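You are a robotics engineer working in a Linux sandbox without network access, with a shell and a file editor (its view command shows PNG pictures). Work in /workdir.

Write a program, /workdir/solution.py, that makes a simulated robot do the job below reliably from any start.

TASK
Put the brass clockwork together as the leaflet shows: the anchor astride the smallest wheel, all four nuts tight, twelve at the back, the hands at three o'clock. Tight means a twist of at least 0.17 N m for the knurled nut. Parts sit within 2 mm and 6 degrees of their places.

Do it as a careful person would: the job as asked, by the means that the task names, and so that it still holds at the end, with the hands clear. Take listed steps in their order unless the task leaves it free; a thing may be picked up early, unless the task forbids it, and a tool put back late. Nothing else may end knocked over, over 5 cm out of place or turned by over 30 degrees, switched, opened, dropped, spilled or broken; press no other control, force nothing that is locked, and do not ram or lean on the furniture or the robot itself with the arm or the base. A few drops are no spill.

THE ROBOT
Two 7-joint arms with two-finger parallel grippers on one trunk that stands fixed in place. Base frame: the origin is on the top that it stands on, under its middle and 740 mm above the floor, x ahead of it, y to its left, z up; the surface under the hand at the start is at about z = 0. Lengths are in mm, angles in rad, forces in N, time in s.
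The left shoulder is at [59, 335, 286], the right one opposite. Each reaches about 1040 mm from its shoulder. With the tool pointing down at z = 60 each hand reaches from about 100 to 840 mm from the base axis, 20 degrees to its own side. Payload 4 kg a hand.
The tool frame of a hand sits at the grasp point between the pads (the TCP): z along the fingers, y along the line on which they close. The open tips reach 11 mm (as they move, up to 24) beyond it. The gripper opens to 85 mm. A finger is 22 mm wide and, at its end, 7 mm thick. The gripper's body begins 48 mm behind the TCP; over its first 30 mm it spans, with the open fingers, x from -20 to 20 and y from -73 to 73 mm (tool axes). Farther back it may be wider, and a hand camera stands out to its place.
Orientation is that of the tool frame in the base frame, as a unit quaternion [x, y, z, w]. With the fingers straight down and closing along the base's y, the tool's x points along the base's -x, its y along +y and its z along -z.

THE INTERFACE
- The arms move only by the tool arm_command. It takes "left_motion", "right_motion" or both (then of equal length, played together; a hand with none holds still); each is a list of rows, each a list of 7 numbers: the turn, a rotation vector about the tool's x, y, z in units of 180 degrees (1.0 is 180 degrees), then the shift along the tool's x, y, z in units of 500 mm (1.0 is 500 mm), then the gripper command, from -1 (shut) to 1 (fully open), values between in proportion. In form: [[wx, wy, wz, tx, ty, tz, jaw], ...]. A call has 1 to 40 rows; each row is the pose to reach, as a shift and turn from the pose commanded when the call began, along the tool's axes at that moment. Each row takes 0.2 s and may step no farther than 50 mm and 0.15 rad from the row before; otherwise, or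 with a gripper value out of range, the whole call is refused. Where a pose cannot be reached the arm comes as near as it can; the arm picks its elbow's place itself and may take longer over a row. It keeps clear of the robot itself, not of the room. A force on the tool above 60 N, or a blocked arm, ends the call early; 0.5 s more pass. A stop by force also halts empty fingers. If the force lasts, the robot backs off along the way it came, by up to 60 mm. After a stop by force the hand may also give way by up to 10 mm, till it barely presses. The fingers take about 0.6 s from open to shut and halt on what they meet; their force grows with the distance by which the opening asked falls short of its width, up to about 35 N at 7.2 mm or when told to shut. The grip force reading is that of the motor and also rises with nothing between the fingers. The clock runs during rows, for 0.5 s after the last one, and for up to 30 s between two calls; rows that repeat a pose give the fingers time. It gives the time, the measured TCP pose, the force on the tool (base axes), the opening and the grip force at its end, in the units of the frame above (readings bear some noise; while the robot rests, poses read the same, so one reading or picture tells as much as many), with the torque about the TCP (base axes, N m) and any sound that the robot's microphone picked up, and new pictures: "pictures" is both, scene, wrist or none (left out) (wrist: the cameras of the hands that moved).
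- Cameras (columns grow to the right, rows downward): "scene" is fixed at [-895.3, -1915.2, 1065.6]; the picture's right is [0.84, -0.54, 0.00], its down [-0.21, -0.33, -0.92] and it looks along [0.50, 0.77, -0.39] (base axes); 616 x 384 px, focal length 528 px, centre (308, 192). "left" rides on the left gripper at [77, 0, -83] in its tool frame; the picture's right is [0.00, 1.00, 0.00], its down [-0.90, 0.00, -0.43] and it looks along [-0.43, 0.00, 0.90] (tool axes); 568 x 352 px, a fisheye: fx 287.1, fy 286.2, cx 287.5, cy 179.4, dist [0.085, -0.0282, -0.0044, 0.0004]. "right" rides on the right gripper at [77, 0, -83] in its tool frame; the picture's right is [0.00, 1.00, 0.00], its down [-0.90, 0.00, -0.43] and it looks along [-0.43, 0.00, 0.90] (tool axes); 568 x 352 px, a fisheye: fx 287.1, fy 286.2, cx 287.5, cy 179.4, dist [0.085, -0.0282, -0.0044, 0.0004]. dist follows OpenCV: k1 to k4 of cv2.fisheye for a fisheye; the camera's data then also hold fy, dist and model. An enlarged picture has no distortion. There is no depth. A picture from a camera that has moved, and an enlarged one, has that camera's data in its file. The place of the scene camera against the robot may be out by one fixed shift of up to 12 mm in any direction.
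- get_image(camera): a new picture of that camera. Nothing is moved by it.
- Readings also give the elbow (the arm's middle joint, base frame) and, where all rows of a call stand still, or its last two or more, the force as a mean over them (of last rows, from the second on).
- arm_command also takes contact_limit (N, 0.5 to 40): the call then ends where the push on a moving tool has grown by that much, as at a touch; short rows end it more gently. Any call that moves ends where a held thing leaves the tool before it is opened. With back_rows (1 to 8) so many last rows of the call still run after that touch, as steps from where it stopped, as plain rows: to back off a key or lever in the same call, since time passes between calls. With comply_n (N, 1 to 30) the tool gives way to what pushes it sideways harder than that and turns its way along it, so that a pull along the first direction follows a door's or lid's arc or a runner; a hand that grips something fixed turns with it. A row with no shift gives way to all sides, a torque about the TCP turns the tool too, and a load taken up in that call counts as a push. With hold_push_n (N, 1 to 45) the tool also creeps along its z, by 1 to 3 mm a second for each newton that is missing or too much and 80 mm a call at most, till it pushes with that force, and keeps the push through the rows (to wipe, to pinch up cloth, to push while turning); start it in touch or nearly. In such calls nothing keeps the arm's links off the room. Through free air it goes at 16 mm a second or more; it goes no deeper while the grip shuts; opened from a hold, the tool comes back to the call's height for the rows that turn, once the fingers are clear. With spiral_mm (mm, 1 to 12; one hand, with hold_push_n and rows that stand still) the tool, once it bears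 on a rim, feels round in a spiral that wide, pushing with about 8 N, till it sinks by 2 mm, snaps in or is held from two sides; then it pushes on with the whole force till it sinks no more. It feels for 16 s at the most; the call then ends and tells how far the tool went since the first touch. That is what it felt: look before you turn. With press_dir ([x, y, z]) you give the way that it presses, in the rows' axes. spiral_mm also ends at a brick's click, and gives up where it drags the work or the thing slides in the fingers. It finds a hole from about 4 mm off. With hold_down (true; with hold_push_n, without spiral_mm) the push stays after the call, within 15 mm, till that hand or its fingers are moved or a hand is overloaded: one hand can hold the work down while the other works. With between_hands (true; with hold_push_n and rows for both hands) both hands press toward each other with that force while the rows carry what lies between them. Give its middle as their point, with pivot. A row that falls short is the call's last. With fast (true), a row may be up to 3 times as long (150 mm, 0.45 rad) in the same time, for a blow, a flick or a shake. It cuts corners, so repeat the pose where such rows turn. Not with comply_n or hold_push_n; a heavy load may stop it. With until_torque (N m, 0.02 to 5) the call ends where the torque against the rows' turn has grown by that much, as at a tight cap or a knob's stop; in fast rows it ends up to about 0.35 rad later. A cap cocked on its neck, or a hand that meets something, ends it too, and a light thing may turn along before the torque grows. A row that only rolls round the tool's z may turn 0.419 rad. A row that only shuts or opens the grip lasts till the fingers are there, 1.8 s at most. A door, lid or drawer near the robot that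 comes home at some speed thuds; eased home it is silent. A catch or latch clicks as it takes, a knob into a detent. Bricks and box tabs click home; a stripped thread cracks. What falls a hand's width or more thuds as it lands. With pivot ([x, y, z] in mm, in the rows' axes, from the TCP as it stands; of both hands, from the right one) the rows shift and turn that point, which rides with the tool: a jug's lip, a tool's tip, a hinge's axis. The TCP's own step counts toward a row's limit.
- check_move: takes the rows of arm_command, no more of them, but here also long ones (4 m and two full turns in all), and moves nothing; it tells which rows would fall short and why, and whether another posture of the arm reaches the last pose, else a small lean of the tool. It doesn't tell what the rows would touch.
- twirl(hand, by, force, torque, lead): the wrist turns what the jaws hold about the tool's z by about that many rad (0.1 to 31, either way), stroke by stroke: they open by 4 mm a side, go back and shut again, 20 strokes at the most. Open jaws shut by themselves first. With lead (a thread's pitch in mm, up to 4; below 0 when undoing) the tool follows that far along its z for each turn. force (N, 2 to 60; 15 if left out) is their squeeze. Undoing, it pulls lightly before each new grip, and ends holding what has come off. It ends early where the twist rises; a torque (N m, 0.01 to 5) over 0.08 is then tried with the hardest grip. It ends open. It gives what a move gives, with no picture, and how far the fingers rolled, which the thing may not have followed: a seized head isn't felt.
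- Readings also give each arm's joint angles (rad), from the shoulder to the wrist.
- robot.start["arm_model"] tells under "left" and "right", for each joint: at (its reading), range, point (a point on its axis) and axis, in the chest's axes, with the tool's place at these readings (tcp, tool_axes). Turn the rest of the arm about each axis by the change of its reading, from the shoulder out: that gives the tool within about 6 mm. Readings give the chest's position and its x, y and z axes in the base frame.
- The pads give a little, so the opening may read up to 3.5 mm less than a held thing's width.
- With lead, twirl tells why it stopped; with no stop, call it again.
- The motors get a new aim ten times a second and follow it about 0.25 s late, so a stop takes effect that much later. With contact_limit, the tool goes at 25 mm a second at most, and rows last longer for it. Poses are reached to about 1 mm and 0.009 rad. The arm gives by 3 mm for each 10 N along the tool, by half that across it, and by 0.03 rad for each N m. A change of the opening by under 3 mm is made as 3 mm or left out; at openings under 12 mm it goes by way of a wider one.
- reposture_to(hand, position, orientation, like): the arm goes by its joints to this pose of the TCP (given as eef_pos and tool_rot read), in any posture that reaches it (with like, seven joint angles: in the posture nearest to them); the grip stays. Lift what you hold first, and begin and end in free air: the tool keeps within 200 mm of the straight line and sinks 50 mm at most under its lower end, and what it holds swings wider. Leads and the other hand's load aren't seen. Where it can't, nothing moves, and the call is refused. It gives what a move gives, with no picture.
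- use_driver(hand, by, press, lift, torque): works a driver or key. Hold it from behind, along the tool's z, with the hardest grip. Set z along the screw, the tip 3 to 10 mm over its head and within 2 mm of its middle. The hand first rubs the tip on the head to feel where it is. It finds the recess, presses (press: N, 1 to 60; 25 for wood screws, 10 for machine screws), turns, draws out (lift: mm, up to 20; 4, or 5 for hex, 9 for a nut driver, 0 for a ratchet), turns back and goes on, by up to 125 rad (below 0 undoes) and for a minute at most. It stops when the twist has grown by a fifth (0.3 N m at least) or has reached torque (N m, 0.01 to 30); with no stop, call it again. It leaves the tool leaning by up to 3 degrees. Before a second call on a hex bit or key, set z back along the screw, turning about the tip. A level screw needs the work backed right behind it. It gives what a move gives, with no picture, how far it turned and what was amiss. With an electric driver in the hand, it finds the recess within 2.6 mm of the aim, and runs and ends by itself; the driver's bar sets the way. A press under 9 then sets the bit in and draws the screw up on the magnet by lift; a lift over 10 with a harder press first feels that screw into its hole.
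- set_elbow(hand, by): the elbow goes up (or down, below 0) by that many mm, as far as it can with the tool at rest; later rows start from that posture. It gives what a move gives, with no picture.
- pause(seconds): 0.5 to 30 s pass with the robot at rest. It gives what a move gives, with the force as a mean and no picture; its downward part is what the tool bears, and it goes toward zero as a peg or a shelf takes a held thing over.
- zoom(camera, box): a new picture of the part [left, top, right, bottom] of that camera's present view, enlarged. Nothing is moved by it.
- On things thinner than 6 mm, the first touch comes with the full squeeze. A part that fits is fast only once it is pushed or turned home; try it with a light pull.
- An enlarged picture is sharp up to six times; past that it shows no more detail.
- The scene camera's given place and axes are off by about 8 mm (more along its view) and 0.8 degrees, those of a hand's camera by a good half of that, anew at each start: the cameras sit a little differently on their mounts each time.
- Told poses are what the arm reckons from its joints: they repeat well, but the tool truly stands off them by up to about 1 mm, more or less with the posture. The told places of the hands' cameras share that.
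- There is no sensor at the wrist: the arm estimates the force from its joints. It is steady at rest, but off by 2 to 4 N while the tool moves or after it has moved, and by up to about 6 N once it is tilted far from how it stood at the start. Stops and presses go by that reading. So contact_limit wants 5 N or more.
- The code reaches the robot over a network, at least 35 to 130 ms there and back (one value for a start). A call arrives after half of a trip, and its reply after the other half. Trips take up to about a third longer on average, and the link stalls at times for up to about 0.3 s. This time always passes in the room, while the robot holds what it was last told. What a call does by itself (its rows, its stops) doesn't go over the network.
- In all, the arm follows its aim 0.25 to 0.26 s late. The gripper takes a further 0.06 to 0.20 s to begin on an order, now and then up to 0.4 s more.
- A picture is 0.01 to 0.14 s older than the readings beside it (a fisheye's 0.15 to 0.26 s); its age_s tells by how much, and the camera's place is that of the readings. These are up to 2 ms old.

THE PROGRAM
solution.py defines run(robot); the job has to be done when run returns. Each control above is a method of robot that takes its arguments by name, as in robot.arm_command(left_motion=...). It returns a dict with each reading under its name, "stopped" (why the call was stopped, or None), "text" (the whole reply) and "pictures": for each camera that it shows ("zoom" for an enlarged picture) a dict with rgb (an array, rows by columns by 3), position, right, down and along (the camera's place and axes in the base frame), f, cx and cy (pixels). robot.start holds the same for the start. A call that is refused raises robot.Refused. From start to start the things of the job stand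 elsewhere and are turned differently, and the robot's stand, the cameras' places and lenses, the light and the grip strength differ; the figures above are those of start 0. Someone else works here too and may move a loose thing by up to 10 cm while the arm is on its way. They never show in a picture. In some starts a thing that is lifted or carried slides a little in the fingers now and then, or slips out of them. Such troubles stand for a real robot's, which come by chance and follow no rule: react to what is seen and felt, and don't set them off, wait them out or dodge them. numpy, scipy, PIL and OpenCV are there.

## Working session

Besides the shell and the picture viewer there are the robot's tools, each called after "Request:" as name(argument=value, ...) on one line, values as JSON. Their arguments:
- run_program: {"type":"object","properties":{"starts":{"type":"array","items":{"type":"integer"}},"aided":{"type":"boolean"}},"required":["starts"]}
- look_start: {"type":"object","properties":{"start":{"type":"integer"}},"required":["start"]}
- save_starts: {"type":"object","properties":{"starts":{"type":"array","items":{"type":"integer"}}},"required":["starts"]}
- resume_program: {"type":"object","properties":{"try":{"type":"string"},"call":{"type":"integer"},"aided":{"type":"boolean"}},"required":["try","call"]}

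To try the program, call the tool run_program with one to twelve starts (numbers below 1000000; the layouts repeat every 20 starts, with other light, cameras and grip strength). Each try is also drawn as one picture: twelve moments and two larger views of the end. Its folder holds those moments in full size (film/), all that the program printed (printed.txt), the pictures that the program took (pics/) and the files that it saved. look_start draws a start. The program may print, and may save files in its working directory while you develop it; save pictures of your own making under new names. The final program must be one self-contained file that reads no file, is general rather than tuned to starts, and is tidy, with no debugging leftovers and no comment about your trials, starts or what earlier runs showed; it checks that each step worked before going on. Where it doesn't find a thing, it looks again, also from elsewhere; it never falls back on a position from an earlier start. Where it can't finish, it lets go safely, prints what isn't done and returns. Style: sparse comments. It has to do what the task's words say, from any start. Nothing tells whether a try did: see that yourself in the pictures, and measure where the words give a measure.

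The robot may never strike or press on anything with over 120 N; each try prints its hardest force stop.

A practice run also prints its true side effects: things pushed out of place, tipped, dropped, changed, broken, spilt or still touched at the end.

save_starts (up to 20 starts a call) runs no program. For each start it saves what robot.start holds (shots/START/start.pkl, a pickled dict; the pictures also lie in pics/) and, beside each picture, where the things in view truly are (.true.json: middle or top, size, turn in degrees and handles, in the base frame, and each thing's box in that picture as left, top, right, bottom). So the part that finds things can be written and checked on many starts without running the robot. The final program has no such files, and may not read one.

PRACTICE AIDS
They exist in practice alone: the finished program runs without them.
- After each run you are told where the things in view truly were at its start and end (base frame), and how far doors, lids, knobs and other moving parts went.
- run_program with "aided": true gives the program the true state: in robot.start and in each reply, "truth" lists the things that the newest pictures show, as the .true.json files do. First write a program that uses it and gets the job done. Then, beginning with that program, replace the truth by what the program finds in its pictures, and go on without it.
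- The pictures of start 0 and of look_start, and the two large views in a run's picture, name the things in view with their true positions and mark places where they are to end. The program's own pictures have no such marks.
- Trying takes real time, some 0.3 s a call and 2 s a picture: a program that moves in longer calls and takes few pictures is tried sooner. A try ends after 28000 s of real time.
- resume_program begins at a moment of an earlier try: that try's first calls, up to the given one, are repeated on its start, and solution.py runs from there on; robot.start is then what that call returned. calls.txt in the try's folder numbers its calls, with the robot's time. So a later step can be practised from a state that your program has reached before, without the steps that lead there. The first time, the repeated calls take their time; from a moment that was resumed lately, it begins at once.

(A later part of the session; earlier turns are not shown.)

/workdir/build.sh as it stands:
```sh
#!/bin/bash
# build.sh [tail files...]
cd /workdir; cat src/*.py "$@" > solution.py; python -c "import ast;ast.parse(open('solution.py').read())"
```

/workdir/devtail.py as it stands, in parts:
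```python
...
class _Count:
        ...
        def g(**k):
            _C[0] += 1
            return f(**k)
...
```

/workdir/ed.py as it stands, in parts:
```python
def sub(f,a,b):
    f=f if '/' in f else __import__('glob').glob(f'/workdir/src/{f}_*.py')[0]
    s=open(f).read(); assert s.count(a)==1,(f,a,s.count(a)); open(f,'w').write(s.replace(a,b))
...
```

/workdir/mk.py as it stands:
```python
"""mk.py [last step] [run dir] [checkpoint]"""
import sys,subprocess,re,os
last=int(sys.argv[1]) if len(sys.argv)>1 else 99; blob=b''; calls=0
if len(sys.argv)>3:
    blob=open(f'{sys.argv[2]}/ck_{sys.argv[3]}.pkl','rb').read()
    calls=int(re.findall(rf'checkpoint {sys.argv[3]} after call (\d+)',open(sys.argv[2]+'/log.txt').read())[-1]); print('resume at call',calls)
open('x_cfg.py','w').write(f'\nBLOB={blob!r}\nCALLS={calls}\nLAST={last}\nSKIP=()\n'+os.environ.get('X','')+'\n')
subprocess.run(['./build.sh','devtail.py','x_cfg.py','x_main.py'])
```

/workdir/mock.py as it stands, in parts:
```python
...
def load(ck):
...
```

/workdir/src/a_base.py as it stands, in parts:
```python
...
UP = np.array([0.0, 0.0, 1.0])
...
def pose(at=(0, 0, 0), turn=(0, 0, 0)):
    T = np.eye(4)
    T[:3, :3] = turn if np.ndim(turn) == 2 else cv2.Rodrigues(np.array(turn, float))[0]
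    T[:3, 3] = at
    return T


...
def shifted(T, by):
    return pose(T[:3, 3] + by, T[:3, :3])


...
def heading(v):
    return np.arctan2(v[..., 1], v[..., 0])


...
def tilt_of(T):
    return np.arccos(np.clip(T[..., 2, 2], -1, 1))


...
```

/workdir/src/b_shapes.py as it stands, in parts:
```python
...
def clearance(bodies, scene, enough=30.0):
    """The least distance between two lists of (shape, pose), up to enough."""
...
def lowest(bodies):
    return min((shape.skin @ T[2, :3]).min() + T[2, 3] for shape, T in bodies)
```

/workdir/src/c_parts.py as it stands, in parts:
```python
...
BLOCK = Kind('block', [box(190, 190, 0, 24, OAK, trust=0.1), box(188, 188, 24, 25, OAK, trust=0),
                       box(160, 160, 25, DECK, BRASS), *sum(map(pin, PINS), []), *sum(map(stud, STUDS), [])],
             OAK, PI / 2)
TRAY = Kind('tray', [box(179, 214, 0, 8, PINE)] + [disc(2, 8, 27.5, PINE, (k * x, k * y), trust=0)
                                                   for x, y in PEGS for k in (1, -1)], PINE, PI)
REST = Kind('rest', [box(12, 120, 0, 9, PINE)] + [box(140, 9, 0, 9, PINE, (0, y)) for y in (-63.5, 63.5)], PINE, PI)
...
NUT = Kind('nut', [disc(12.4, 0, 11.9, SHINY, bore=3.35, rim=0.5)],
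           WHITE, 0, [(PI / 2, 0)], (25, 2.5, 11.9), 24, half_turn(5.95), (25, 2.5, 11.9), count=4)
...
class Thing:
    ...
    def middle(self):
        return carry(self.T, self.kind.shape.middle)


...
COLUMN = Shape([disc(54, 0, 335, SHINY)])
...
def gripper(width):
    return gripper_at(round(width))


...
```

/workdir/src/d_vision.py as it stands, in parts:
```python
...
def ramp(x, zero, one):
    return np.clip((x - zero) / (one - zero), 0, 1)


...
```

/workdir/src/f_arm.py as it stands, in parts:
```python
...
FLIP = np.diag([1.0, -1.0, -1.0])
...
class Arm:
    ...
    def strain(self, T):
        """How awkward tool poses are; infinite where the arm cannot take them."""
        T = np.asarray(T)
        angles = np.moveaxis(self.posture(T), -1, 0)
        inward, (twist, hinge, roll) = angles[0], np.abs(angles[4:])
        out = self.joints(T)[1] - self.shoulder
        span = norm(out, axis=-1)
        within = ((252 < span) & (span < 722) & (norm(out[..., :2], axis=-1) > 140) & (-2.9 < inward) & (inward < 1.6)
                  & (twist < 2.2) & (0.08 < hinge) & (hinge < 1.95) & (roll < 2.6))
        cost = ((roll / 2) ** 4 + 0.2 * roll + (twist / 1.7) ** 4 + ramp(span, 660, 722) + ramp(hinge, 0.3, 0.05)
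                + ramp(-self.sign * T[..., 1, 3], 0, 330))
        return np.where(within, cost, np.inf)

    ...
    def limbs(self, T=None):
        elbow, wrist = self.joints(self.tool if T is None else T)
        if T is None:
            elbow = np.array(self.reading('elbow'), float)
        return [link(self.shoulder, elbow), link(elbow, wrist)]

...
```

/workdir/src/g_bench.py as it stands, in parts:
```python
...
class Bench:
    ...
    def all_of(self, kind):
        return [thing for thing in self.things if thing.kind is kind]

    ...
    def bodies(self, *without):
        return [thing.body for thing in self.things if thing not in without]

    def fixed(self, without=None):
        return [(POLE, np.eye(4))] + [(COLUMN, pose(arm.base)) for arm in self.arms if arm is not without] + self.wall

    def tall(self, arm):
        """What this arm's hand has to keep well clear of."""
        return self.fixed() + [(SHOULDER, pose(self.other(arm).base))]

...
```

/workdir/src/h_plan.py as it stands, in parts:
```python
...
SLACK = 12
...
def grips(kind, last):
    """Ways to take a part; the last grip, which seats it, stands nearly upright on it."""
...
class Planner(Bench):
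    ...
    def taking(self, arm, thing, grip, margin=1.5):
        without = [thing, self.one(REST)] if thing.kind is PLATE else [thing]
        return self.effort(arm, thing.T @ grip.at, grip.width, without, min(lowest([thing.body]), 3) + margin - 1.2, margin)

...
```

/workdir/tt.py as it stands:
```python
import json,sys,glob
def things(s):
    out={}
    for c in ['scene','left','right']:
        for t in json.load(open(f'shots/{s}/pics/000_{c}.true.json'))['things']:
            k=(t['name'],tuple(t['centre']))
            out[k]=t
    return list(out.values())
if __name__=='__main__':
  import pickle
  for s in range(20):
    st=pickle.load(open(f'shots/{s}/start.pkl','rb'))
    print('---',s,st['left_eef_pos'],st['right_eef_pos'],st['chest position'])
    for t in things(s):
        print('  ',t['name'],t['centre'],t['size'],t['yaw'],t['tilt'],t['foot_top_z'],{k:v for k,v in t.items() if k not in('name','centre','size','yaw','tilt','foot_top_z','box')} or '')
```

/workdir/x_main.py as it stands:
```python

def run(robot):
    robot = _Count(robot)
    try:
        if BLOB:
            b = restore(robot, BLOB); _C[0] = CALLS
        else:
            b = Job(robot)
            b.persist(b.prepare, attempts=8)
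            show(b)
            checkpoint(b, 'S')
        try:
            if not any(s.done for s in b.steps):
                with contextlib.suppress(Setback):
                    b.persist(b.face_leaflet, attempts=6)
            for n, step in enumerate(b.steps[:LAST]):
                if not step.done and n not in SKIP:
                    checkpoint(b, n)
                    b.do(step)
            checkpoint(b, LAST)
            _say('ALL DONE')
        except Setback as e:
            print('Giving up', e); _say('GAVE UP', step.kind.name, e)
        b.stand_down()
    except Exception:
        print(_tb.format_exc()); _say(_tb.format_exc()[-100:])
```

```bash
cd /workdir; cat ed.py; python - <<'E'
from ed import *
sub('f',"within = ((252 < span)","within = ((247 < span)")
sub('f',"ramp(span, 660, 722) + ramp(hinge, 0.3, 0.05)\n                + ramp(-self.sign","ramp(span, 660, 722) + ramp(span, 275, 247)\n                + ramp(hinge, 0.3, 0.05) + ramp(-self.sign")
E
grep -n "def ramp" -A3 src/*.py; sed -n '/def strain/,/return np.where/p' src/f_arm.py; X="TIME_LIMIT=3500" python mk.py 5 runs/027_start113 4
```

```text
def sub(f,a,b):
    f=f if '/' in f else __import__('glob').glob(f'/workdir/src/{f}_*.py')[0]
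    s=open(f).read(); assert s.count(a)==1,(f,a,s.count(a)); open(f,'w').write(s.replace(a,b))
def between(f,a,b,new):
    f=__import__('glob').glob(f'/workdir/src/{f}_*.py')[0]
    s=open(f).read(); assert s.count(a)==1,(f,a); i=s.index(a); j=s.index(b,i+1) if b else len(s); open(f,'w').write(s[:i]+new+s[j:])
src/d_vision.py:5:def ramp(x, zero, one):
src/d_vision.py-6-    return np.clip((x - zero) / (one - zero), 0, 1)
src/d_vision.py-7-
src/d_vision.py-8-
    def strain(self, T):
        """How awkward tool poses are; infinite where the arm cannot take them."""
        T = np.asarray(T)
        angles = np.moveaxis(self.posture(T), -1, 0)
        inward, (twist, hinge, roll) = angles[0], np.abs(angles[4:])
        out = self.joints(T)[1] - self.shoulder
        span = norm(out, axis=-1)
        within = ((247 < span) & (span < 722) & (norm(out[..., :2], axis=-1) > 140) & (-2.9 < inward) & (inward < 1.6)
                  & (twist < 2.2) & (0.08 < hinge) & (hinge < 1.95) & (roll < 2.6))
        cost = ((roll / 2) ** 4 + 0.2 * roll + (twist / 1.7) ** 4 + ramp(span, 660, 722) + ramp(span, 275, 247)
                + ramp(hinge, 0.3, 0.05) + ramp(-self.sign * T[..., 1, 3], 0, 330))
        return np.where(within, cost, np.inf)
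resume at call 151
```

Request:
resume_program(try="027_start113", call=178)

```text
start 113: the program ran to its end; ended at 449 s after 47 calls; force stops 0; side effects: none; picture: runs/029_start113/film.png
truly, at the start (base frame, mm): movement block middle [311.0, 82.0, 46.0], turned -91.0 degrees; great wheel middle [403.0, 306.0, 33.0], turned -98.0 degrees; centre wheel middle [432.0, 484.0, 25.0], turned -115.0 degrees; third wheel middle [291.0, 298.0, 33.0], turned -34.0 degrees; escape wheel middle [152.0, 286.0, 25.0], turned -71.0 degrees; anchor middle [163.0, 423.0, 25.0], turned 95.0 degrees; pillar middle [148.0, 217.0, 26.0], turned 171.0 degrees; pillar middle [297.0, -120.0, 26.0], turned 170.0 degrees; pillar middle [106.0, -229.0, 26.0], turned 155.0 degrees; pillar middle [251.0, -182.0, 26.0], turned -177.0 degrees; front plate middle [446.0, -119.0, 27.0], turned -92.0 degrees; clock face middle [497.0, 111.0, 7.0], turned -80.0 degrees; hour hand middle [454.0, 219.0, 5.0], turned -53.0 degrees; minute hand middle [509.0, 374.0, 5.0], turned -117.0 degrees; knurled nut middle [171.0, -59.0, 6.0], turned -10.0 degrees; knurled nut middle [329.0, -73.0, 6.0], turned -8.0 degrees
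truly, at the end (base frame, mm): movement block middle [311.0, 82.0, 46.0], turned -91.0 degrees; great wheel middle [277.0, 111.0, 53.0], turned -166.0 degrees; centre wheel middle [311.0, 82.0, 53.0], turned -166.0 degrees; third wheel middle [331.0, 48.0, 53.0], turned -90.0 degrees; escape wheel middle [355.0, 72.0, 53.0], turned -30.0 degrees; anchor middle [360.0, 101.0, 53.0], turned -100.0 degrees; pillar middle [148.0, 217.0, 26.0], turned 171.0 degrees; pillar middle [297.0, -120.0, 26.0], turned 170.0 degrees; pillar middle [106.0, -229.0, 26.0], turned 155.0 degrees; pillar middle [251.0, -182.0, 26.0], turned -177.0 degrees; front plate middle [446.0, -119.0, 27.0], turned -92.0 degrees; clock face middle [497.0, 111.0, 7.0], turned -80.0 degrees; hour hand middle [454.0, 219.0, 5.0], turned -53.0 degrees; minute hand middle [509.0, 374.0, 5.0], turned -117.0 degrees; knurled nut middle [171.0, -59.0, 6.0], turned -10.0 degrees; knurled nut middle [329.0, -73.0, 6.0], turned -8.0 degrees
ALL DONE
```

```bash
cd /workdir; ./lg 029 | head -50; X="TIME_LIMIT=3500" python mk.py 5 runs/027_start107 4
```

```text
 353.8   201 == checkpoint 4 after call 151
 353.8   203 plan anchor: direct inf relay 3.1
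 367.2   216 Setback: the anchor is not where it was
 367.2   217 plan anchor: direct inf relay 12.0
 371.9   223 anchor: share 0.75 presence 0.71 tilt 1.578 moved [ 0.37  0.4   0.83  5.94  1.37 -4.37]
 371.9   224 plan anchor: direct inf relay 12.6
 376.4   226 anchor: share 0.74 presence 0.76 tilt 1.562 moved [  0.71   0.36   0.58 -10.24  14.93  -1.42]
 376.4   226 grip: left last False lean 1.79 tool 0.23
 383.0   230 lowered True [ 0.12  1.08 -5.98  0.   -0.    0.  ] [1.4, 0.4, 0.1]
 384.6   231 gripped 12.0 30.4 [1.6, 0.5, -0.1] [-0.12 -0.98 -0.3   0.    0.   -0.  ]
 396.7   244 anchor in hand: share 0.33 0.60 moved [ -0.26   0.12  -1.96 -43.1   39.86  13.35]
 405.9   254 anchor in the other hand: share 0.82 moved [-1.27  1.29  1.65  0.01 -0.01 -0.02]
 413.8   261 gripped 10.5 30.8 [0.0, 0.7, 2.1] [-0.5   0.03 -0.19 -0.   -0.   -0.  ]
 427.5   277 anchor in hand: share 0.59 0.79 moved [ 0.48  0.42 -0.11 10.2  -6.4  -0.  ]
 427.5   278 block: share 0.75 moved [-0.27 -0.08  0.11 -0.   -0.   -1.09]
 427.5   279 guide: share 0.89 moved [-0.15 -0.25  0.02  0.   -0.   -0.22]
 436.6   289 lowered True [0.51 0.4  1.12 0.   0.   0.  ] [0.7, 0.0, 3.4]
 440.0   293 anchor: share 0.87 presence 0.80 tilt 0.000 moved [ 0.15 -0.26  0.81 -0.    0.    3.83]
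 440.0   293 confirm [ 0.15 -0.26  0.81  0.   -0.    0.01]
 440.0   293 == checkpoint 5 after call 194
resume at call 185
```

Request:
resume_program(try="027_start107", call=185)

```text
start 107: the program ran to its end; ended at 520 s after 50 calls; force stops 0; side effects: none; picture: runs/030_start107/film.png
truly, at the start (base frame, mm): movement block middle [165.0, 87.0, 46.0], turned -178.0 degrees; great wheel middle [289.0, 307.0, 33.0], turned -60.0 degrees; centre wheel middle [312.0, 518.0, 25.0], turned 116.0 degrees; third wheel middle [149.0, 249.0, 33.0], turned 142.0 degrees; escape wheel middle [193.0, 353.0, 33.0], turned -104.0 degrees; anchor middle [187.0, 481.0, 11.0], turned 28.0 degrees; pillar middle [181.0, -113.0, 26.0], turned 126.0 degrees; pillar middle [196.0, -50.0, 26.0], turned 168.0 degrees; pillar middle [239.0, -352.0, 26.0], turned -136.0 degrees; pillar middle [465.0, 59.0, 26.0], turned 165.0 degrees; front plate middle [372.0, -224.0, 25.0], turned -64.0 degrees; clock face middle [368.0, 114.0, 7.0], turned -80.0 degrees; hour hand middle [480.0, 234.0, 5.0], turned -87.0 degrees; minute hand middle [447.0, 338.0, 5.0], turned -47.0 degrees; knurled nut middle [307.0, 13.0, 6.0], turned -83.0 degrees; knurled nut middle [238.0, -55.0, 6.0], turned -105.0 degrees
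truly, at the end (base frame, mm): movement block middle [173.0, 99.0, 46.0], turned -91.0 degrees; great wheel middle [139.0, 127.0, 53.0], turned -105.0 degrees; centre wheel middle [173.0, 99.0, 53.0], turned -1.0 degrees; third wheel middle [193.0, 65.0, 53.0], turned -106.0 degrees; escape wheel middle [217.0, 89.0, 53.0], turned -61.0 degrees; anchor middle [222.0, 117.0, 53.0], turned -100.0 degrees; pillar middle [181.0, -113.0, 26.0], turned 126.0 degrees; pillar middle [196.0, -50.0, 26.0], turned 168.0 degrees; pillar middle [239.0, -352.0, 26.0], turned -136.0 degrees; pillar middle [465.0, 59.0, 26.0], turned 165.0 degrees; front plate middle [372.0, -224.0, 25.0], turned -64.0 degrees; clock face middle [368.0, 114.0, 7.0], turned -80.0 degrees; hour hand middle [480.0, 234.0, 5.0], turned -87.0 degrees; minute hand middle [447.0, 338.0, 5.0], turned -47.0 degrees; knurled nut middle [307.0, 13.0, 6.0], turned -83.0 degrees; knurled nut middle [238.0, -55.0, 6.0], turned -105.0 degrees
ALL DONE
```

```bash
cd /workdir; ./lg 030 | head -50; for k in pillar; do timeout 550 python q18.py $k 14; done
```

```text
 421.9     0 == checkpoint 4 after call 185
 421.9     3 plan anchor: direct inf relay 21.2
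 429.0     8 anchor: share 0.77 presence 0.70 tilt 1.569 moved [-0.2  -0.13 -0.61 16.26 -2.42 -1.34]
 429.0    10 plan anchor: direct inf relay 17.2
 441.0    18 anchor: share 0.77 presence 0.76 tilt 1.574 moved [ 0.19 -0.03  0.58 -8.45  4.19  7.27]
 448.3    24 anchor: share 0.84 presence 0.78 tilt 1.575 moved [ 0.15 -0.26  0.41 -0.08 -1.96 -1.19]
 448.3    24 grip: right last False lean 2.24 tool 0.67
 456.2    28 lowered True [-0.25  0.53 -4.6   0.    0.    0.01] [-1.5, -1.3, 2.2]
 457.8    30 gripped 12.0 33.1 [-1.2, -2.9, 0.8] [-0.25  0.47 -0.2  -0.   -0.   -0.01]
 471.0    45 anchor in hand: share 0.67 0.79 moved [  1.88   0.94  -2.34 -21.05  -6.57   6.98]
 474.2    48    !! left reposture_to was refused: it found no way there; nothing moved [  0.46 392.92 152.3    0.    -0.87   0.37] [412.78162800647806, 103.90205110706495
 477.6    53 anchor in the other hand: share 0.82 moved [-3.21  0.9   2.27  0.    0.01  0.01]
 484.9    59 gripped 10.5 32.7 [-2.1, 0.2, -0.7] [ 0.11  0.22  0.06 -0.    0.    0.  ]
 499.0    74 anchor in hand: share 0.87 0.87 moved [ 0.86  0.38  0.1  -0.06  0.03 -0.97]
 499.0    76 block: share 0.88 moved [-0.94 -0.36  0.15  0.   -0.    5.34]
 499.0    76 guide: share 0.46 moved [-0.02 -0.18 -0.01  0.   -0.   -0.21]
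 508.1    88 lowered True [ 0.18 -0.43  1.18  0.    0.    0.  ] [-2.1, -1.5, 0.6]
 511.2    91 anchor: share 0.89 presence 0.80 tilt 0.000 moved [-0.04 -0.51  0.73 -0.   -0.    2.8 ]
 511.2    91 confirm [-0.04 -0.51  0.73  0.    0.    0.01]
 511.2    91 == checkpoint 5 after call 231
0 60 ok cpu 6 landed [174. -47.  10.] tilt 1.57 | right False lean 0.75 tool 0.82 | left True lean 0.00 tool 0.00
1 103 ok cpu 5 landed [169.   6.  10.] tilt 1.57 | right False lean 1.05 tool 0.59 | left True lean 0.00 tool 0.00
2 106 ok cpu 3 landed [ 229. -282.   10.] tilt 1.57 | right False lean 0.75 tool 0.82 | left True lean 0.00 tool 0.00
3 113 ok cpu 4 landed [135. 189.  10.] tilt 1.57 | left False lean 0.75 tool 0.83 | right True lean 0.00 tool 0.00
4 69 ok cpu 3 landed [595. 177.  10.] tilt 1.57 | right False lean 1.05 tool 0.53 | right True lean 0.00 tool 0.00
5 110 FAILED cpu 7 landed [188. -93.  10.] tilt 1.57 | Setback: no grip on the pillar | Setback: no grip on the pillar | Setback: no grip on the pillar | Setback: no grip on the pillar | Setback: no grip on the pillar
6 115 ok cpu 4 landed [150.  -1.  10.] tilt 1.57 | right False lean 1.35 tool 0.23 | right True lean 0.00 tool 0.00
7 60 ok cpu 5 landed [193. -48.  10.] tilt 1.57 | right False lean 1.20 tool 0.42 | right True lean 0.00 tool 0.00
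8 103 ok cpu 5 landed [111. -61.  10.] tilt 1.57 | left False lean 0.75 tool 0.83 | right True lean 0.00 tool 0.00
9 106 ok cpu 2 landed [520.  32.  10.] tilt 1.57 | right False lean 0.75 tool 0.83 | left True lean 0.00 tool 0.00
10 113 ok cpu 4 landed [116. 226.  10.] tilt 1.57 | left False lean 0.90 tool 0.68 | left True lean 0.00 tool 0.00
11 69 ok cpu 4 landed [525. 166.  10.] tilt 1.57 | left False lean 0.75 tool 0.82 | left True lean 0.00 tool 0.00
12 110 ok cpu 6 landed [ 133. -156.   10.] tilt 1.57 | left False lean 1.50 tool 0.11 | left True lean 0.00 tool 0.00
13 115 ok cpu 4 landed [144. -73.  10.] tilt 1.57 | right False lean 1.35 tool 0.27 | right True lean 0.00 tool 0.00
```

```bash
cd /workdir; V=1 timeout 500 python mock.py cks/start61/ck_S.pkl | tail -40
```

```text
    == 9 == 9
    == 9 plan front plate: direct 2.5 relay inf
    == 9 grip: right last True lean 0.30 tool 0.24
    == 9 gripped 16.8 0.1 [0.0, 0.0, 0.0] [ 0. -0.  0. -0. -0. -0.]
    == 9 confirm [ 0.  0.  0. -0.  0. -0.]
    == 10 == 10
    == 10 plan nut: direct 3.2 relay inf
    == 10 grip: right last True lean 0.15 tool 0.15
    == 10 gripped 24 0.1 [0.0, 0.0, 0.0] [ 0. -0.  0.  0. -0. -0.]
    == 10 confirm [ 0.  0.  0. -0.  0.  0.]
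    == 10 twirl 16 torque asked for [ 0.  0.  0. -0.  0.  0.] [ 0.69  0.43  0.    2.04 -0.    0.66 -0.2 ] []
    == 11 == 11
    == 11 plan nut: direct 5.0 relay inf
    == 11 grip: left last True lean 0.15 tool 0.15
    == 11 gripped 24 0.0 [0.0, 0.0, 0.0] [ 0.  0.  0.  0. -0.  0.]
    == 11 confirm [ 0.  0.  0. -0.  0. -0.]
    == 11 twirl 16 torque asked for [ 0.  0.  0.  0. -0.  0.] [ 0.79  0.5   0.    1.92  0.    0.72 -0.24] []
    == 12 == 12
    == 12 plan nut: direct 3.7 relay inf
    == 12 grip: left last True lean 0.00 tool 0.00
    == 12 gripped 24 0.0 [0.0, 0.0, 0.0] [-0.  0.  0. -0. -0. -0.]
    == 12 confirm [ 0.  0.  0. -0.  0. -0.]
    == 12 twirl 16 torque asked for [-0.  0.  0. -0.  0. -0.] [ 1.07  0.36 -0.    2.18 -0.    0.6   0.  ] []
    == 13 == 13
    == 13 plan nut: direct inf relay inf
    == 13 Setback: no grip on the nut
    == 13 plan nut: direct inf relay inf
    == 13 Setback: no grip on the nut
    == 13 plan nut: direct inf relay inf
    == 13 Setback: no grip on the nut
    == 13 plan nut: direct inf relay inf
    == 13 Setback: no grip on the nut
    == 13 plan nut: direct inf relay inf
    == 13 Setback: no grip on the nut
    == 13 plan nut: direct inf relay inf
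    == 13 Setback: no grip on the nut
    == 13 plan nut: direct inf relay inf
    == 13 Setback: no grip on the nut
    == 13 plan nut: direct inf relay inf
    == 13 Setback: no grip on the nut
```

```bash
cd /workdir; cat src/b_shapes.py src/c_parts.py
```

```text
# ---------------------------------------------------------------- shapes

TABLE, BRASS, OAK, PINE, WHITE, DARK, BLUE, RED, SHINY = range(9)


def disc(radius, z0, z1, paint, at=(0, 0), bore=0.0, trust=1.0, rim=None, solid=True):
    """An upright cylinder; trust weighs its edges in a fit, rim its outer ones; a thing rests on the solid ones."""
    return [1, *at, 0, radius, radius, bore, z0, z1, paint, trust, trust if rim is None else rim, solid]


def box(length, width, z0, z1, paint, at=(0, 0), turn=0.0, bore=0.0, trust=1.0):
    return [0, *at, turn, length / 2, width / 2, bore / 2, z0, z1, paint, trust, trust, True]


def span(lo, hi, origin, ray):
    ray = np.where(np.abs(ray) < 1e-9, 1e-9, ray)
    a, b = (lo - origin) / ray, (hi - origin) / ray
    return np.minimum(a, b), np.maximum(a, b)


class Shape:
    """A rigid thing made of upright prisms, for ray casting, edge fitting and clearances."""

    def __init__(self, prisms):
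        self.prisms = np.array(prisms, float)
        (self.round, self.x, self.y, self.turn, self.a, self.b, self.bore,
         self.z0, self.z1, self.paint, self.trust, self.rim, self.solid) = self.prisms.T
        self.round = self.round > 0
        self.paint = self.paint.astype(int)
        self.skin = self._skin()
        self.low, self.high = self.skin.min(0), self.skin.max(0)
        self.middle = (self.low + self.high) / 2
        self.radius = norm(self.skin - self.middle, axis=1).max()

    def _outline(self, k, a, b, step):
        """Points and outward normals round a circle or rectangle about prism k."""
        if self.round[k]:
            angle = np.linspace(0, 2 * PI, max(10, int(2 * PI * a / step)), endpoint=False)
            out = np.c_[np.cos(angle), np.sin(angle)]
            xy = a * out
        else:
            xy, out = [], []
            for n, depth, half in (((1, 0), a, b), ((0, 1), b, a), ((-1, 0), a, b), ((0, -1), b, a)):
                count = max(2, int(2 * half / step))
                along = (np.arange(count) + 0.5) / count * 2 * half - half
                xy.append(depth * np.array(n) + np.outer(along, (-n[1], n[0])))
                out.append(np.tile(n, (count, 1)))
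            xy, out = np.vstack(xy), np.vstack(out)
        R = yawed(self.turn[k])[:2, :2]
        return xy @ R.T + (self.x[k], self.y[k]), out @ R.T

    def _skin(self):
        points = []
        for k in np.flatnonzero(self.solid):
            least, height = min(self.a[k], self.b[k]), self.z1[k] - self.z0[k]
            step = np.clip(max(least, self.a[k] / 4) / 3, 3.5, 60)
            inset = np.arange(0, least - self.bore[k], 1.5 * step)
            rings = [self._outline(k, self.a[k] - d, self.b[k] - d, 1.5 * step if d else step)[0] for d in inset]
            if not self.round[k]:
                rings[0] = np.vstack([rings[0], self._corners(k, self.a[k], self.b[k])])
            for z in np.linspace(self.z0[k], self.z1[k], 2 + min(8, int(height / step / 2))):
                xy = np.vstack(rings) if z == self.z1[k] else rings[0]
                points.append(np.c_[xy, np.full(len(xy), z)])
        return np.vstack(points)

    def _corners(self, k, a, b):
        return np.array([[a, b], [a, -b], [-a, b], [-a, -b]]) @ yawed(self.turn[k])[:2, :2].T + (self.x[k], self.y[k])

    def _local(self, x, y):
        c, s = np.cos(self.turn), np.sin(self.turn)
        return c * x + s * y, c * y - s * x

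    def distance(self, points):
        """Distance of each point from the shape, below zero inside; bores count as filled."""
        x, y = self._local(points[:, :1] - self.x, points[:, 1:2] - self.y)
        dx = np.where(self.round, np.hypot(x, y) - self.a, np.abs(x) - self.a)
        dy = np.where(self.round, -1e3, np.abs(y) - self.b)
        dz = np.maximum(self.z0 - points[:, 2:], points[:, 2:] - self.z1)
        outside = np.sqrt(np.maximum(dx, 0) ** 2 + np.maximum(dy, 0) ** 2 + np.maximum(dz, 0) ** 2)
        return (outside + np.minimum(np.maximum(np.maximum(dx, dy), dz), 0)).min(1)

    def cast(self, eye, rays):
        """Range to the first prism along each unit ray, that prism, and whether a flat face is hit."""
        ox, oy = self._local(eye[0] - self.x, eye[1] - self.y)
        dx, dy = self._local(rays[:, :1], rays[:, 1:2])
        dd = np.maximum(dx * dx + dy * dy, 1e-12)
        mid = -(ox * dx + oy * dy) / dd
        miss = ox * ox + oy * oy - mid * mid * dd

        def through(a, b):
            half = np.sqrt(np.abs(a * a - miss) / dd) * np.sign(a * a - miss)
            (x0, x1), (y0, y1) = span(-a, a, ox, dx), span(-b, b, oy, dy)
            return (np.where(self.round, mid - half, np.maximum(x0, y0)),
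                    np.where(self.round, mid + half, np.minimum(x1, y1)))

        lid, floor = span(self.z0, self.z1, eye[2], rays[:, 2:])
        enter, leave = through(self.a, self.b)
        enter, leave = np.maximum(enter, lid), np.minimum(leave, floor)
        near, far = through(self.bore, self.bore)
        hit = np.where((self.bore > 0) & (near < enter) & (enter < far), far, enter)
        hit = np.where((hit < leave) & (hit > 0), hit, np.inf)
        k = hit.argmin(1)
        rows = np.arange(len(rays))
        return hit[rows, k], k, hit[rows, k] == lid[rows, k]

    def edges(self, eye, step):
        """Points on the edges and contours as seen from eye, their tangents and their weights."""
        rows = []
        for k in range(len(self.prisms)):
            z0, z1 = self.z0[k], self.z1[k]
            for a, b, trust in ((self.a[k], self.b[k], self.rim[k]), (self.bore[k], self.bore[k], self.trust[k])):
                if a <= 0 or trust <= 0:
                    continue
                xy, out = self._outline(k, a, b, step * (2.5 if max(a, b) > 45 else 1))
                one = np.ones((len(xy), 1))
                rows += [np.c_[xy, z * one, -out[:, 1], out[:, 0], 0 * one, trust * one] for z in (z0, z1)]
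                if z1 - z0 < 2.5:
                    continue
                if self.round[k]:
                    to = eye[:2] - (self.x[k], self.y[k])
                    side = heading(to) + np.arccos(min(1, a / norm(to))) * np.array([1, -1])
                    posts = a * np.c_[np.cos(side), np.sin(side)] + (self.x[k], self.y[k])
                else:
                    posts = self._corners(k, a, b)
                count = max(1, int((z1 - z0) / step / 1.5))
                for (x, y), i in itertools.product(posts, range(count)):
                    rows.append([[x, y, z0 + (i + 0.5) / count * (z1 - z0), 0, 0, 1, trust]])
        rows = np.vstack(rows)
        return rows[:, :3], rows[:, 3:6], rows[:, 6]


def clearance(bodies, scene, enough=30.0):
    """The least distance between two lists of (shape, pose), up to enough."""
    least = enough
    for (a, A), (b, B) in itertools.product(bodies, scene):
        if norm(carry(A, a.middle) - carry(B, b.middle)) > a.radius + b.radius + least:
            continue
        between = inv(B) @ A
        for points, shape in ((carry(between, a.skin), b), (carry(inv(between), b.skin), a)):
            points = points[((points > shape.low - least) & (points < shape.high + least)).all(1)]
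            if len(points):
                least = min(least, shape.distance(points).min())
        if least < 0:
            break
    return least


def lowest(bodies):
    return min((shape.skin @ T[2, :3]).min() + T[2, 3] for shape, T in bodies)


# ---------------------------------------------------------------- the things of the job

class Kind:
    """A sort of thing.

    period: the least turn about its axis that leaves its looks the same (0: any).
    leans: the tilts, each with a roll about its axis, at which it may rest besides upright.
    hold: width, lowest and highest level of the piece that the fingers take; faces: how many ways they fit it.
    flip: the half turn after which it looks much the same; under: the hold in that turned frame.
    """

    def __init__(self, name, prisms, paint, period, leans=(), hold=None, faces=24, flip=None, under=None, count=1):
        self.name, self.shape, self.paint, self.period, self.count = name, Shape(prisms), paint, period, count
        self.leans, self.hold, self.faces, self.flip, self.under = leans, hold, faces, flip, under
        self.reversible = under == hold
        self.radius = norm(self.shape.skin[:, :2], axis=1).max()


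def half_turn(level, axis=(1, 0, 0)):
    return pose(2 * level * UP, PI * np.array(axis))


def arbor():
    return [disc(6, 0, 49, SHINY, bore=3.03), disc(5, 49, 50, SHINY, bore=3.03)]


def wheel(name, radius, inner, level, leans, barrel=0):
    prisms = [*arbor(), disc(radius - 1.1, level, level + 3, BRASS, bore=inner, rim=0.02),
              disc(9, level - 0.5, level + 3, BRASS), disc(8, level + 3, level + 4, BRASS),
              *(box(2 * inner + 2, 3.9, level + 0.1, level + 2.4, BRASS, turn=k * PI / 3) for k in range(3))]
    if barrel:
        prisms.append(disc(barrel / 2, 1, 10, BRASS))
    leans = list(itertools.product(leans, (0, PI / 6)))
    return Kind(name, prisms, BRASS, PI / 3, leans, (12, max(30, level + 6), 50), 6, half_turn(level + 1.5),
                (barrel or 12, level + 5.5, 2 * level + 2))


def hand(name, hub, hole, spade, length):
    prisms = [box(hub, hub, 0, 10.1, DARK, bore=hole),
              box(4, length - hub / 2 - 4, 0, 1.7, DARK, (0, (length + hub / 2 - 4) / 2)),
              box(7, 7, 0, 1.7, DARK, (0, spade), PI / 4, trust=0.1)]
    return Kind(name, prisms, DARK, 2 * PI, (), (hub, 2.8, 10.1), 4, half_turn(0.85, (0, 1, 0)), (hub, -6, 1.7))


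DECK, TOP = 28.0, 81.5
PINS = [(-28.2, -34.85), (0.0, 0.0), (33.25, 19.95), (9.4, 43.85), (-26.4, 50.15)]
STUDS = [(66.5, 66.5), (-66.5, 66.5), (-66.5, -66.5), (66.5, -66.5)]
PEGS = [(-55.6, -64.8), (-51.6, 83.3), (44.3, 53.3), (40.4, -54.4), (-55.8, 12.4)]
PIN_TOP, STUD_TOP = 74.0, 91.3


def pin(at):
    return [disc(2.6, DECK, PIN_TOP - 1.9, SHINY, at), disc(1.3, PIN_TOP - 1.9, PIN_TOP, SHINY, at)]


def stud(at):
    return [disc(2.95, DECK, STUD_TOP - 1.3, SHINY, at), disc(2, STUD_TOP - 1.3, STUD_TOP, SHINY, at)]


BLOCK = Kind('block', [box(190, 190, 0, 24, OAK, trust=0.1), box(188, 188, 24, 25, OAK, trust=0),
                       box(160, 160, 25, DECK, BRASS), *sum(map(pin, PINS), []), *sum(map(stud, STUDS), [])],
             OAK, PI / 2)
TRAY = Kind('tray', [box(179, 214, 0, 8, PINE)] + [disc(2, 8, 27.5, PINE, (k * x, k * y), trust=0)
                                                   for x, y in PEGS for k in (1, -1)], PINE, PI)
REST = Kind('rest', [box(12, 120, 0, 9, PINE)] + [box(140, 9, 0, 9, PINE, (0, y)) for y in (-63.5, 63.5)], PINE, PI)
LEAFLET = Shape([box(315, 450, -60, 3, SHINY, (150, 0))])
LEAFLET_LEAN = pose(turn=(0, -PI / 3, 0))
WALL = Shape([box(60, 2400, 0, 1200, SHINY, (240, 0))])

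WHEELS = [wheel('great wheel', 37.5, 31.5, 14, (0.27, 0.6), barrel=44.6),
          wheel('centre wheel', 31.5, 25.7, 20, (0.3, 0.66)),
          wheel('third wheel', 26.5, 20.6, 26, (0.6, 0.92)),
          wheel('escape wheel', 22, 16, 32, (0.8, 1.1))]
ANCHOR = Kind('anchor', arbor() + [disc(9, 30.8, 35.8, BLUE, solid=False)]
              + [box(28, 5, 32, 34.5, BLUE, (14 * np.cos(0.855), 14 * k * np.sin(0.855)), 0.855 * k) for k in (1, -1)]
              + [box(4.7, 2.9, 32, 34.5, BLUE, (20.1, 19.2 * k), -0.864 * k) for k in (1, -1)],
              BLUE, 2 * PI, [(1.12, 0), (2.34, 0), *itertools.product([PI / 2], (2.3, -2.3, 2.62, -2.62))],
              (12, 37.3, 50), 6, half_turn(33.3), (12, 42, 66))
PILLAR = Kind('pillar', [disc(10, 0, 3.8, BRASS, bore=3.5), disc(8.5, 3.8, 47, BRASS, bore=3.5),
                         disc(10, 24, 27, BRASS, bore=3.5, trust=0.3), disc(10, 47, 51, BRASS, bore=3.5)],
              BRASS, 0, [(PI / 2, 0)], (20, 20, 51), 24, half_turn(25.5), (20, 20, 51), count=4)
PLATE = Kind('front plate', [box(157, 157, 0, 2.5, BRASS, bore=114.8), box(117, 18, 0, 2.5, BRASS),
                             box(18, 117, 0, 2.5, BRASS), box(17.8, 17.8, 2.5, 15.4, BRASS),
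                             box(9.9, 9.9, 15.4, 26.3, SHINY), box(5.2, 5.2, 26.3, 36.7, SHINY)]
             + [disc(4, 0, 2.52, SHINY, at) for at in STUDS], BRASS, PI / 2, (), (17.8, 4.5, 15.4), faces=4)
NUT = Kind('nut', [disc(12.4, 0, 11.9, SHINY, bore=3.35, rim=0.5)],
           WHITE, 0, [(PI / 2, 0)], (25, 2.5, 11.9), 24, half_turn(5.95), (25, 2.5, 11.9), count=4)
DIAL = Kind('dial', [disc(60, 0, 3, WHITE, bore=9), box(27, 27, 0, 12.8, BRASS, bore=19.1)],
            WHITE, PI / 2, (), (27, 4.8, 12.8), faces=4)
HOUR = hand('hour hand', 18, 11.1, 26.7, 38)
MINUTE = hand('minute hand', 14, 6.5, 44.2, 54)
PARTS = [*WHEELS, ANCHOR, PILLAR, PLATE, NUT, DIAL, HOUR, MINUTE]
KINDS = [BLOCK, TRAY, REST, *PARTS]
SURE = 0.68


class Thing:
    """A thing at a pose; the score tells how well the pictures bear that out."""

    def __init__(self, kind, T, score=1.0):
        self.kind, self.T, self.score = kind, T, score
        self.seated, self.oriented = False, kind is not DIAL

    @property
    def body(self):
        return self.kind.shape, self.T

    @property
    def middle(self):
        return carry(self.T, self.kind.shape.middle)


# ---------------------------------------------------------------- the robot's shape

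SHOULDER_HEIGHT, UPPER_ARM, FOREARM, HAND = 286.0, 421.0, 314.0, 309.5
CAMERA_AT, SPIN = np.array([77.0, 0.0, -83.0]), 98.0
POLE = Shape([disc(52, 0, 110, SHINY), disc(25, 110, 900, SHINY)])
COLUMN = Shape([disc(54, 0, 335, SHINY)])
SHOULDER = Shape([disc(68, 175, 335, SHINY)])


def fingertip(width):
    """How far the tips reach beyond the TCP at this opening."""
    return np.sqrt(57 ** 2 - (width / 2 - 6.2) ** 2) - 33


@functools.lru_cache(None)
def gripper_at(width):
    tip, half = fingertip(width), width / 2
    prisms = [box(40, 84, -103, -48, SHINY), disc(38, -142, -103, SHINY), disc(47, -330, -142, SHINY),
              box(36, 42, -116, -83, SHINY, (78, 0)), box(76, 100, -166, -138, SHINY, (38, 0))]
    for k in (1, -1):
        prisms += [box(22, 8, tip - 37.5, tip, SHINY, (0, k * (half + 4))),
                   box(22, 6, tip - 37.5, tip - 7, SHINY, (0, k * (half + 10.5))),
                   box(29, 31, -60, tip - 37.5, SHINY, (0, k * (half + 15.5))),
                   box(38, 40, -97, -55, SHINY, (0, k * (45 + width / 8)))]
    return Shape(prisms)


def gripper(width):
    return gripper_at(round(width))


@functools.lru_cache(None)
def limb(length):
    return Shape([disc(50, -45, length + 45, SHINY)])


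def link(a, b):
    return limb(round(norm(b - a) / 10) * 10), pose(a, swing(UP, unit(b - a)))
```

```bash
cd /workdir; cat > q20.py <<'E'
from mock import *
import builtins
P=builtins.print
b=load('cks/start61/ck_S.pkl')
for t in b.things: P(t.kind.name,t.middle.round(),round(float(tilt_of(t.T)),2))
P([a.base for a in b.arms], b.wall[1][1][:3,3], heading(b.wall[1][1][:3,0]))
step=b.steps[13]
for nut in b.all_of(NUT):
    P(nut.middle.round())
    for arm in b.arms:
        G=grips(NUT,True); 
        P('  ',arm.side,'reach',sum(np.isfinite(arm.strain(nut.T@g.at)) for g in G),'take',sum(np.isfinite(b.taking(arm,nut,g)) for g in G))
E
python q20.py; python tt.py 1 2>/dev/null | head -30
```

```text
block [280. -24.  45.] 0.0
tray [245. 204.  14.] 0.0
nut [  58. -128.    6.] 0.0
pillar [120.  19.  25.] 0.0
third wheel [194. 136.  32.] 0.02
great wheel [288. 153.  31.] 0.01
escape wheel [265. 253.  32.] 0.01
anchor [197. 284.  33.] 0.0
nut [ 266. -233.    6.] 0.0
dial [457. -39.   7.] 0.0
centre wheel [311. 381.  24.] 0.01
minute hand [416. 272.   5.] 0.0
hour hand [433. 150.   5.] 0.0
front plate [ 274. -373.   22.] 0.06
rest [ 365. -274.    5.] 0.0
nut [ 244. -326.    6.] 0.0
nut [ 129. -367.    6.] 0.0
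pillar [ 229. -180.   25.] 0.0
pillar [ 138. -423.   26.] 0.0
pillar [ 465. -179.   26.] 0.0
[array([ 60., 330.,   0.]), array([  60., -330.,    0.])] [533.44 -98.91   0.  ] 0.015461834269114405
[  58. -128.    6.]
   left reach 61 take 21
   right reach 8 take 1
[ 266. -233.    6.]
   left reach 101 take 89
   right reach 22 take 19
[ 244. -326.    6.]
   left reach 81 take 0
   right reach 9 take 0
[ 129. -367.    6.]
   left reach 66 take 0
   right reach 0 take 0
--- 0 [425.8, 173.5, 266.2] [466.1, -279.6, 350.2] [-0.0, 0.1, 285.8]
   movement block [331.0, -4.0, 46.0] [190.0, 190.0, 91.0] -91.0 0 [0.0, 91.0] 
   great wheel [406.0, 210.0, 33.0] [75.0, 75.0, 50.0] 145.0 0 [8.0, 58.0] 
   centre wheel [384.0, 341.0, 33.0] [63.0, 63.0, 50.0] -122.0 5 [5.0, 62.0] 
   third wheel [248.0, 155.0, 20.0] [53.0, 53.0, 50.0] -113.0 53 [-21.0, 61.0] 
   escape wheel [285.0, 252.0, 33.0] [44.0, 44.0, 50.0] 20.0 0 [8.0, 58.0] 
   anchor [52.0, 236.0, 25.0] [26.0, 45.0, 50.0] -143.0 0 [0.0, 50.0] 
   pillar [149.0, -53.0, 26.0] [20.0, 20.0, 51.0] -173.0 0 [0.0, 51.0] 
   pillar [120.0, -379.0, 26.0] [20.0, 20.0, 51.0] 42.0 0 [0.0, 51.0] 
   pillar [249.0, -262.0, 26.0] [20.0, 20.0, 51.0] 98.0 0 [0.0, 51.0] 
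   pillar [341.0, -153.0, 26.0] [20.0, 20.0, 51.0] 146.0 0 [0.0, 51.0] 
   front plate [475.0, -246.0, 27.0] [156.0, 156.0, 37.0] -80.0 0 [9.0, 46.0] 
   clock face [507.0, 36.0, 7.0] [120.0, 120.0, 13.0] -91.0 0 [0.0, 13.0] 
   hour hand [536.0, 142.0, 5.0] [18.0, 47.0, 10.0] 94.0 0 [0.0, 11.0] 
   minute hand [520.0, 263.0, 5.0] [14.0, 61.0, 10.0] -69.0 0 [0.0, 11.0] 
   knurled nut [93.0, -26.0, 6.0] [25.0, 25.0, 12.0] -23.0 0 [0.0, 12.0] 
   knurled nut [90.0, -119.0, 6.0] [25.0, 25.0, 12.0] 59.0 0 [0.0, 12.0] 
--- 1 [421.5, 182.8, 347.7] [417.2, -193.4, 347.2] [0.0, 0.1, 285.8]
   movement block [279.0, -25.0, 46.0] [190.0, 190.0, 91.0] -92.0 0 [0.0, 91.0] 
   great wheel [290.0, 154.0, 33.0] [75.0, 75.0, 50.0] -86.0 0 [8.0, 58.0] 
   centre wheel [311.0, 379.0, 25.0] [63.0, 63.0, 50.0] -10.0 0 [0.0, 50.0] 
   third wheel [196.0, 136.0, 33.0] [53.0, 53.0, 50.0] -86.0 0 [8.0, 58.0] 
   escape wheel [265.0, 253.0, 33.0] [44.0, 44.0, 50.0] 111.0 0 [8.0, 58.0] 
   anchor [197.0, 284.0, 33.0] [26.0, 45.0, 50.0] 4.0 0 [8.0, 58.0] 
   pillar [138.0, -422.0, 26.0] [20.0, 20.0, 51.0] 5.0 0 [0.0, 51.0] 
   pillar [228.0, -181.0, 26.0] [20.0, 20.0, 51.0] -154.0 0 [0.0, 51.0] 
   pillar [119.0, 17.0, 26.0] [20.0, 20.0, 51.0] -97.0 0 [0.0, 51.0] 
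   pillar [464.0, -179.0, 26.0] [20.0, 20.0, 51.0] 79.0 0 [0.0, 51.0] 
   front plate [274.0, -372.0, 24.0] [156.0, 156.0, 37.0] 85.0 4 [0.0, 47.0] 
   clock face [455.0, -40.0, 7.0] [120.0, 120.0, 13.0] -90.0 0 [0.0, 13.0] 
```

```bash
cd /workdir; cat > q20.py <<'E'
from mock import *
import builtins
P=builtins.print
b=load('cks/start61/ck_S.pkl')
nut=b.all_of(NUT)[3]
b.things=[t for t in b.things if t.kind in (BLOCK,TRAY,REST) or t is nut]
P(nut.middle)
for arm in b.arms:
  for last in (True,False):
    rows=[]
    for g in grips(NUT,last):
        T=nut.T@g.at
        line = [T @ pose((0, 0, -back)) for back in (0, 18, 45)] + [shifted(T, 25 * UP), shifted(T, 65 * UP)]
        s=arm.strain(line).max()
        if not np.isfinite(s): continue
        hands=[(gripper(g.width+SLACK),Q) for Q in line]
        rows.append((clearance(hands,b.tall(arm),35),clearance(hands,[(COLUMN,pose(b.arms[1].base))],35),clearance(hands,b.bodies(nut),10),clearance(arm.limbs(T),b.fixed(arm),25),s,tilt_of(T@pose(turn=FLIP)),heading(-T[:3,2]),heading(T[:3,0]),lowest([(gripper(g.width),T)])))
    rows.sort(key=lambda r:-r[0]); P(arm.side,last,len(rows))
    for r in rows[:8]: P('  ',np.round(r,2))
E
python q20.py; ls shots/1 shots/1/pics 2>/dev/null; ls runs | grep start61
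```

```text
[ 129.15 -366.78    5.93]
left True 59
   [-2.53 -2.53 10.    5.5   2.4   0.15 -0.   -0.    1.88]
   [-3.55 -3.55 10.   25.    2.27  0.3   0.26  0.26  1.28]
   [-8.19 -8.19 10.    6.01  2.47  0.15  0.26  0.26  1.88]
   [-14.58 -14.58  10.    25.     2.18   0.3    0.52   0.52   1.28]
   [-21.58 -21.58  10.   -34.05   1.89   0.    -1.02  -1.05   2.48]
   [-21.58 -21.58  10.   -34.05   2.38   0.    -1.02  -0.     2.48]
   [-21.8  -21.8   10.   -34.05   2.17   0.    -1.02  -0.26   2.48]
   [-21.8  -21.8   10.   -34.05   1.83   0.    -1.02  -1.31   2.48]
left False 337
   [  1.13   1.13 -24.78  25.     4.45   1.5    0.52  -2.62 -22.91]
   [  1.13   1.13 -24.78  25.     2.18   1.5    0.52   0.52 -75.96]
   [  1.13   1.13 -27.49  25.     4.83   1.64   0.52   0.52 -72.29]
   [   1.13    1.13  -27.49   25.      2.78    1.64    0.52   -2.62 -106.03]
   [  1.13   1.13 -35.12  25.     2.23   1.49   0.52   0.52 -87.64]
   [  1.13   1.13 -35.12  25.     4.48   1.49   0.52  -2.62 -34.13]
   [  1.13   1.13 -37.83  25.     2.72   1.65   0.52  -2.62 -94.5 ]
   [  1.13   1.13 -37.83  25.     4.81   1.65   0.52   0.52 -62.59]
right True 0
right False 1074
   [ 22.38  22.38  10.    25.     0.     1.5   -0.53  -0.53 -75.96]
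   [  22.38   22.38   10.     25.      0.      1.64   -0.53    2.62 -106.03]
   [ 22.38  22.38  10.    25.     0.     1.49  -0.53  -0.53 -87.64]
   [ 22.38  22.38  10.    25.     0.     1.65  -0.53   2.62 -94.5 ]
   [ 22.36  22.36  10.    25.     0.     1.35  -0.53  -0.53 -58.3 ]
   [  22.36   22.36   10.     25.      0.      1.79   -0.53    2.62 -124.41]
   [ 22.36  22.36  10.    25.     0.     1.34  -0.53  -0.53 -69.39]
   [  22.35   22.35   10.     25.      0.      1.8    -0.53    2.62 -114.13]
shots/1:
pics
start.pkl

shots/1/pics:
000_left.json
000_left.png
000_left.true.json
000_right.json
000_right.png
000_right.true.json
000_scene.json
000_scene.png
000_scene.true.json
024_start61
```

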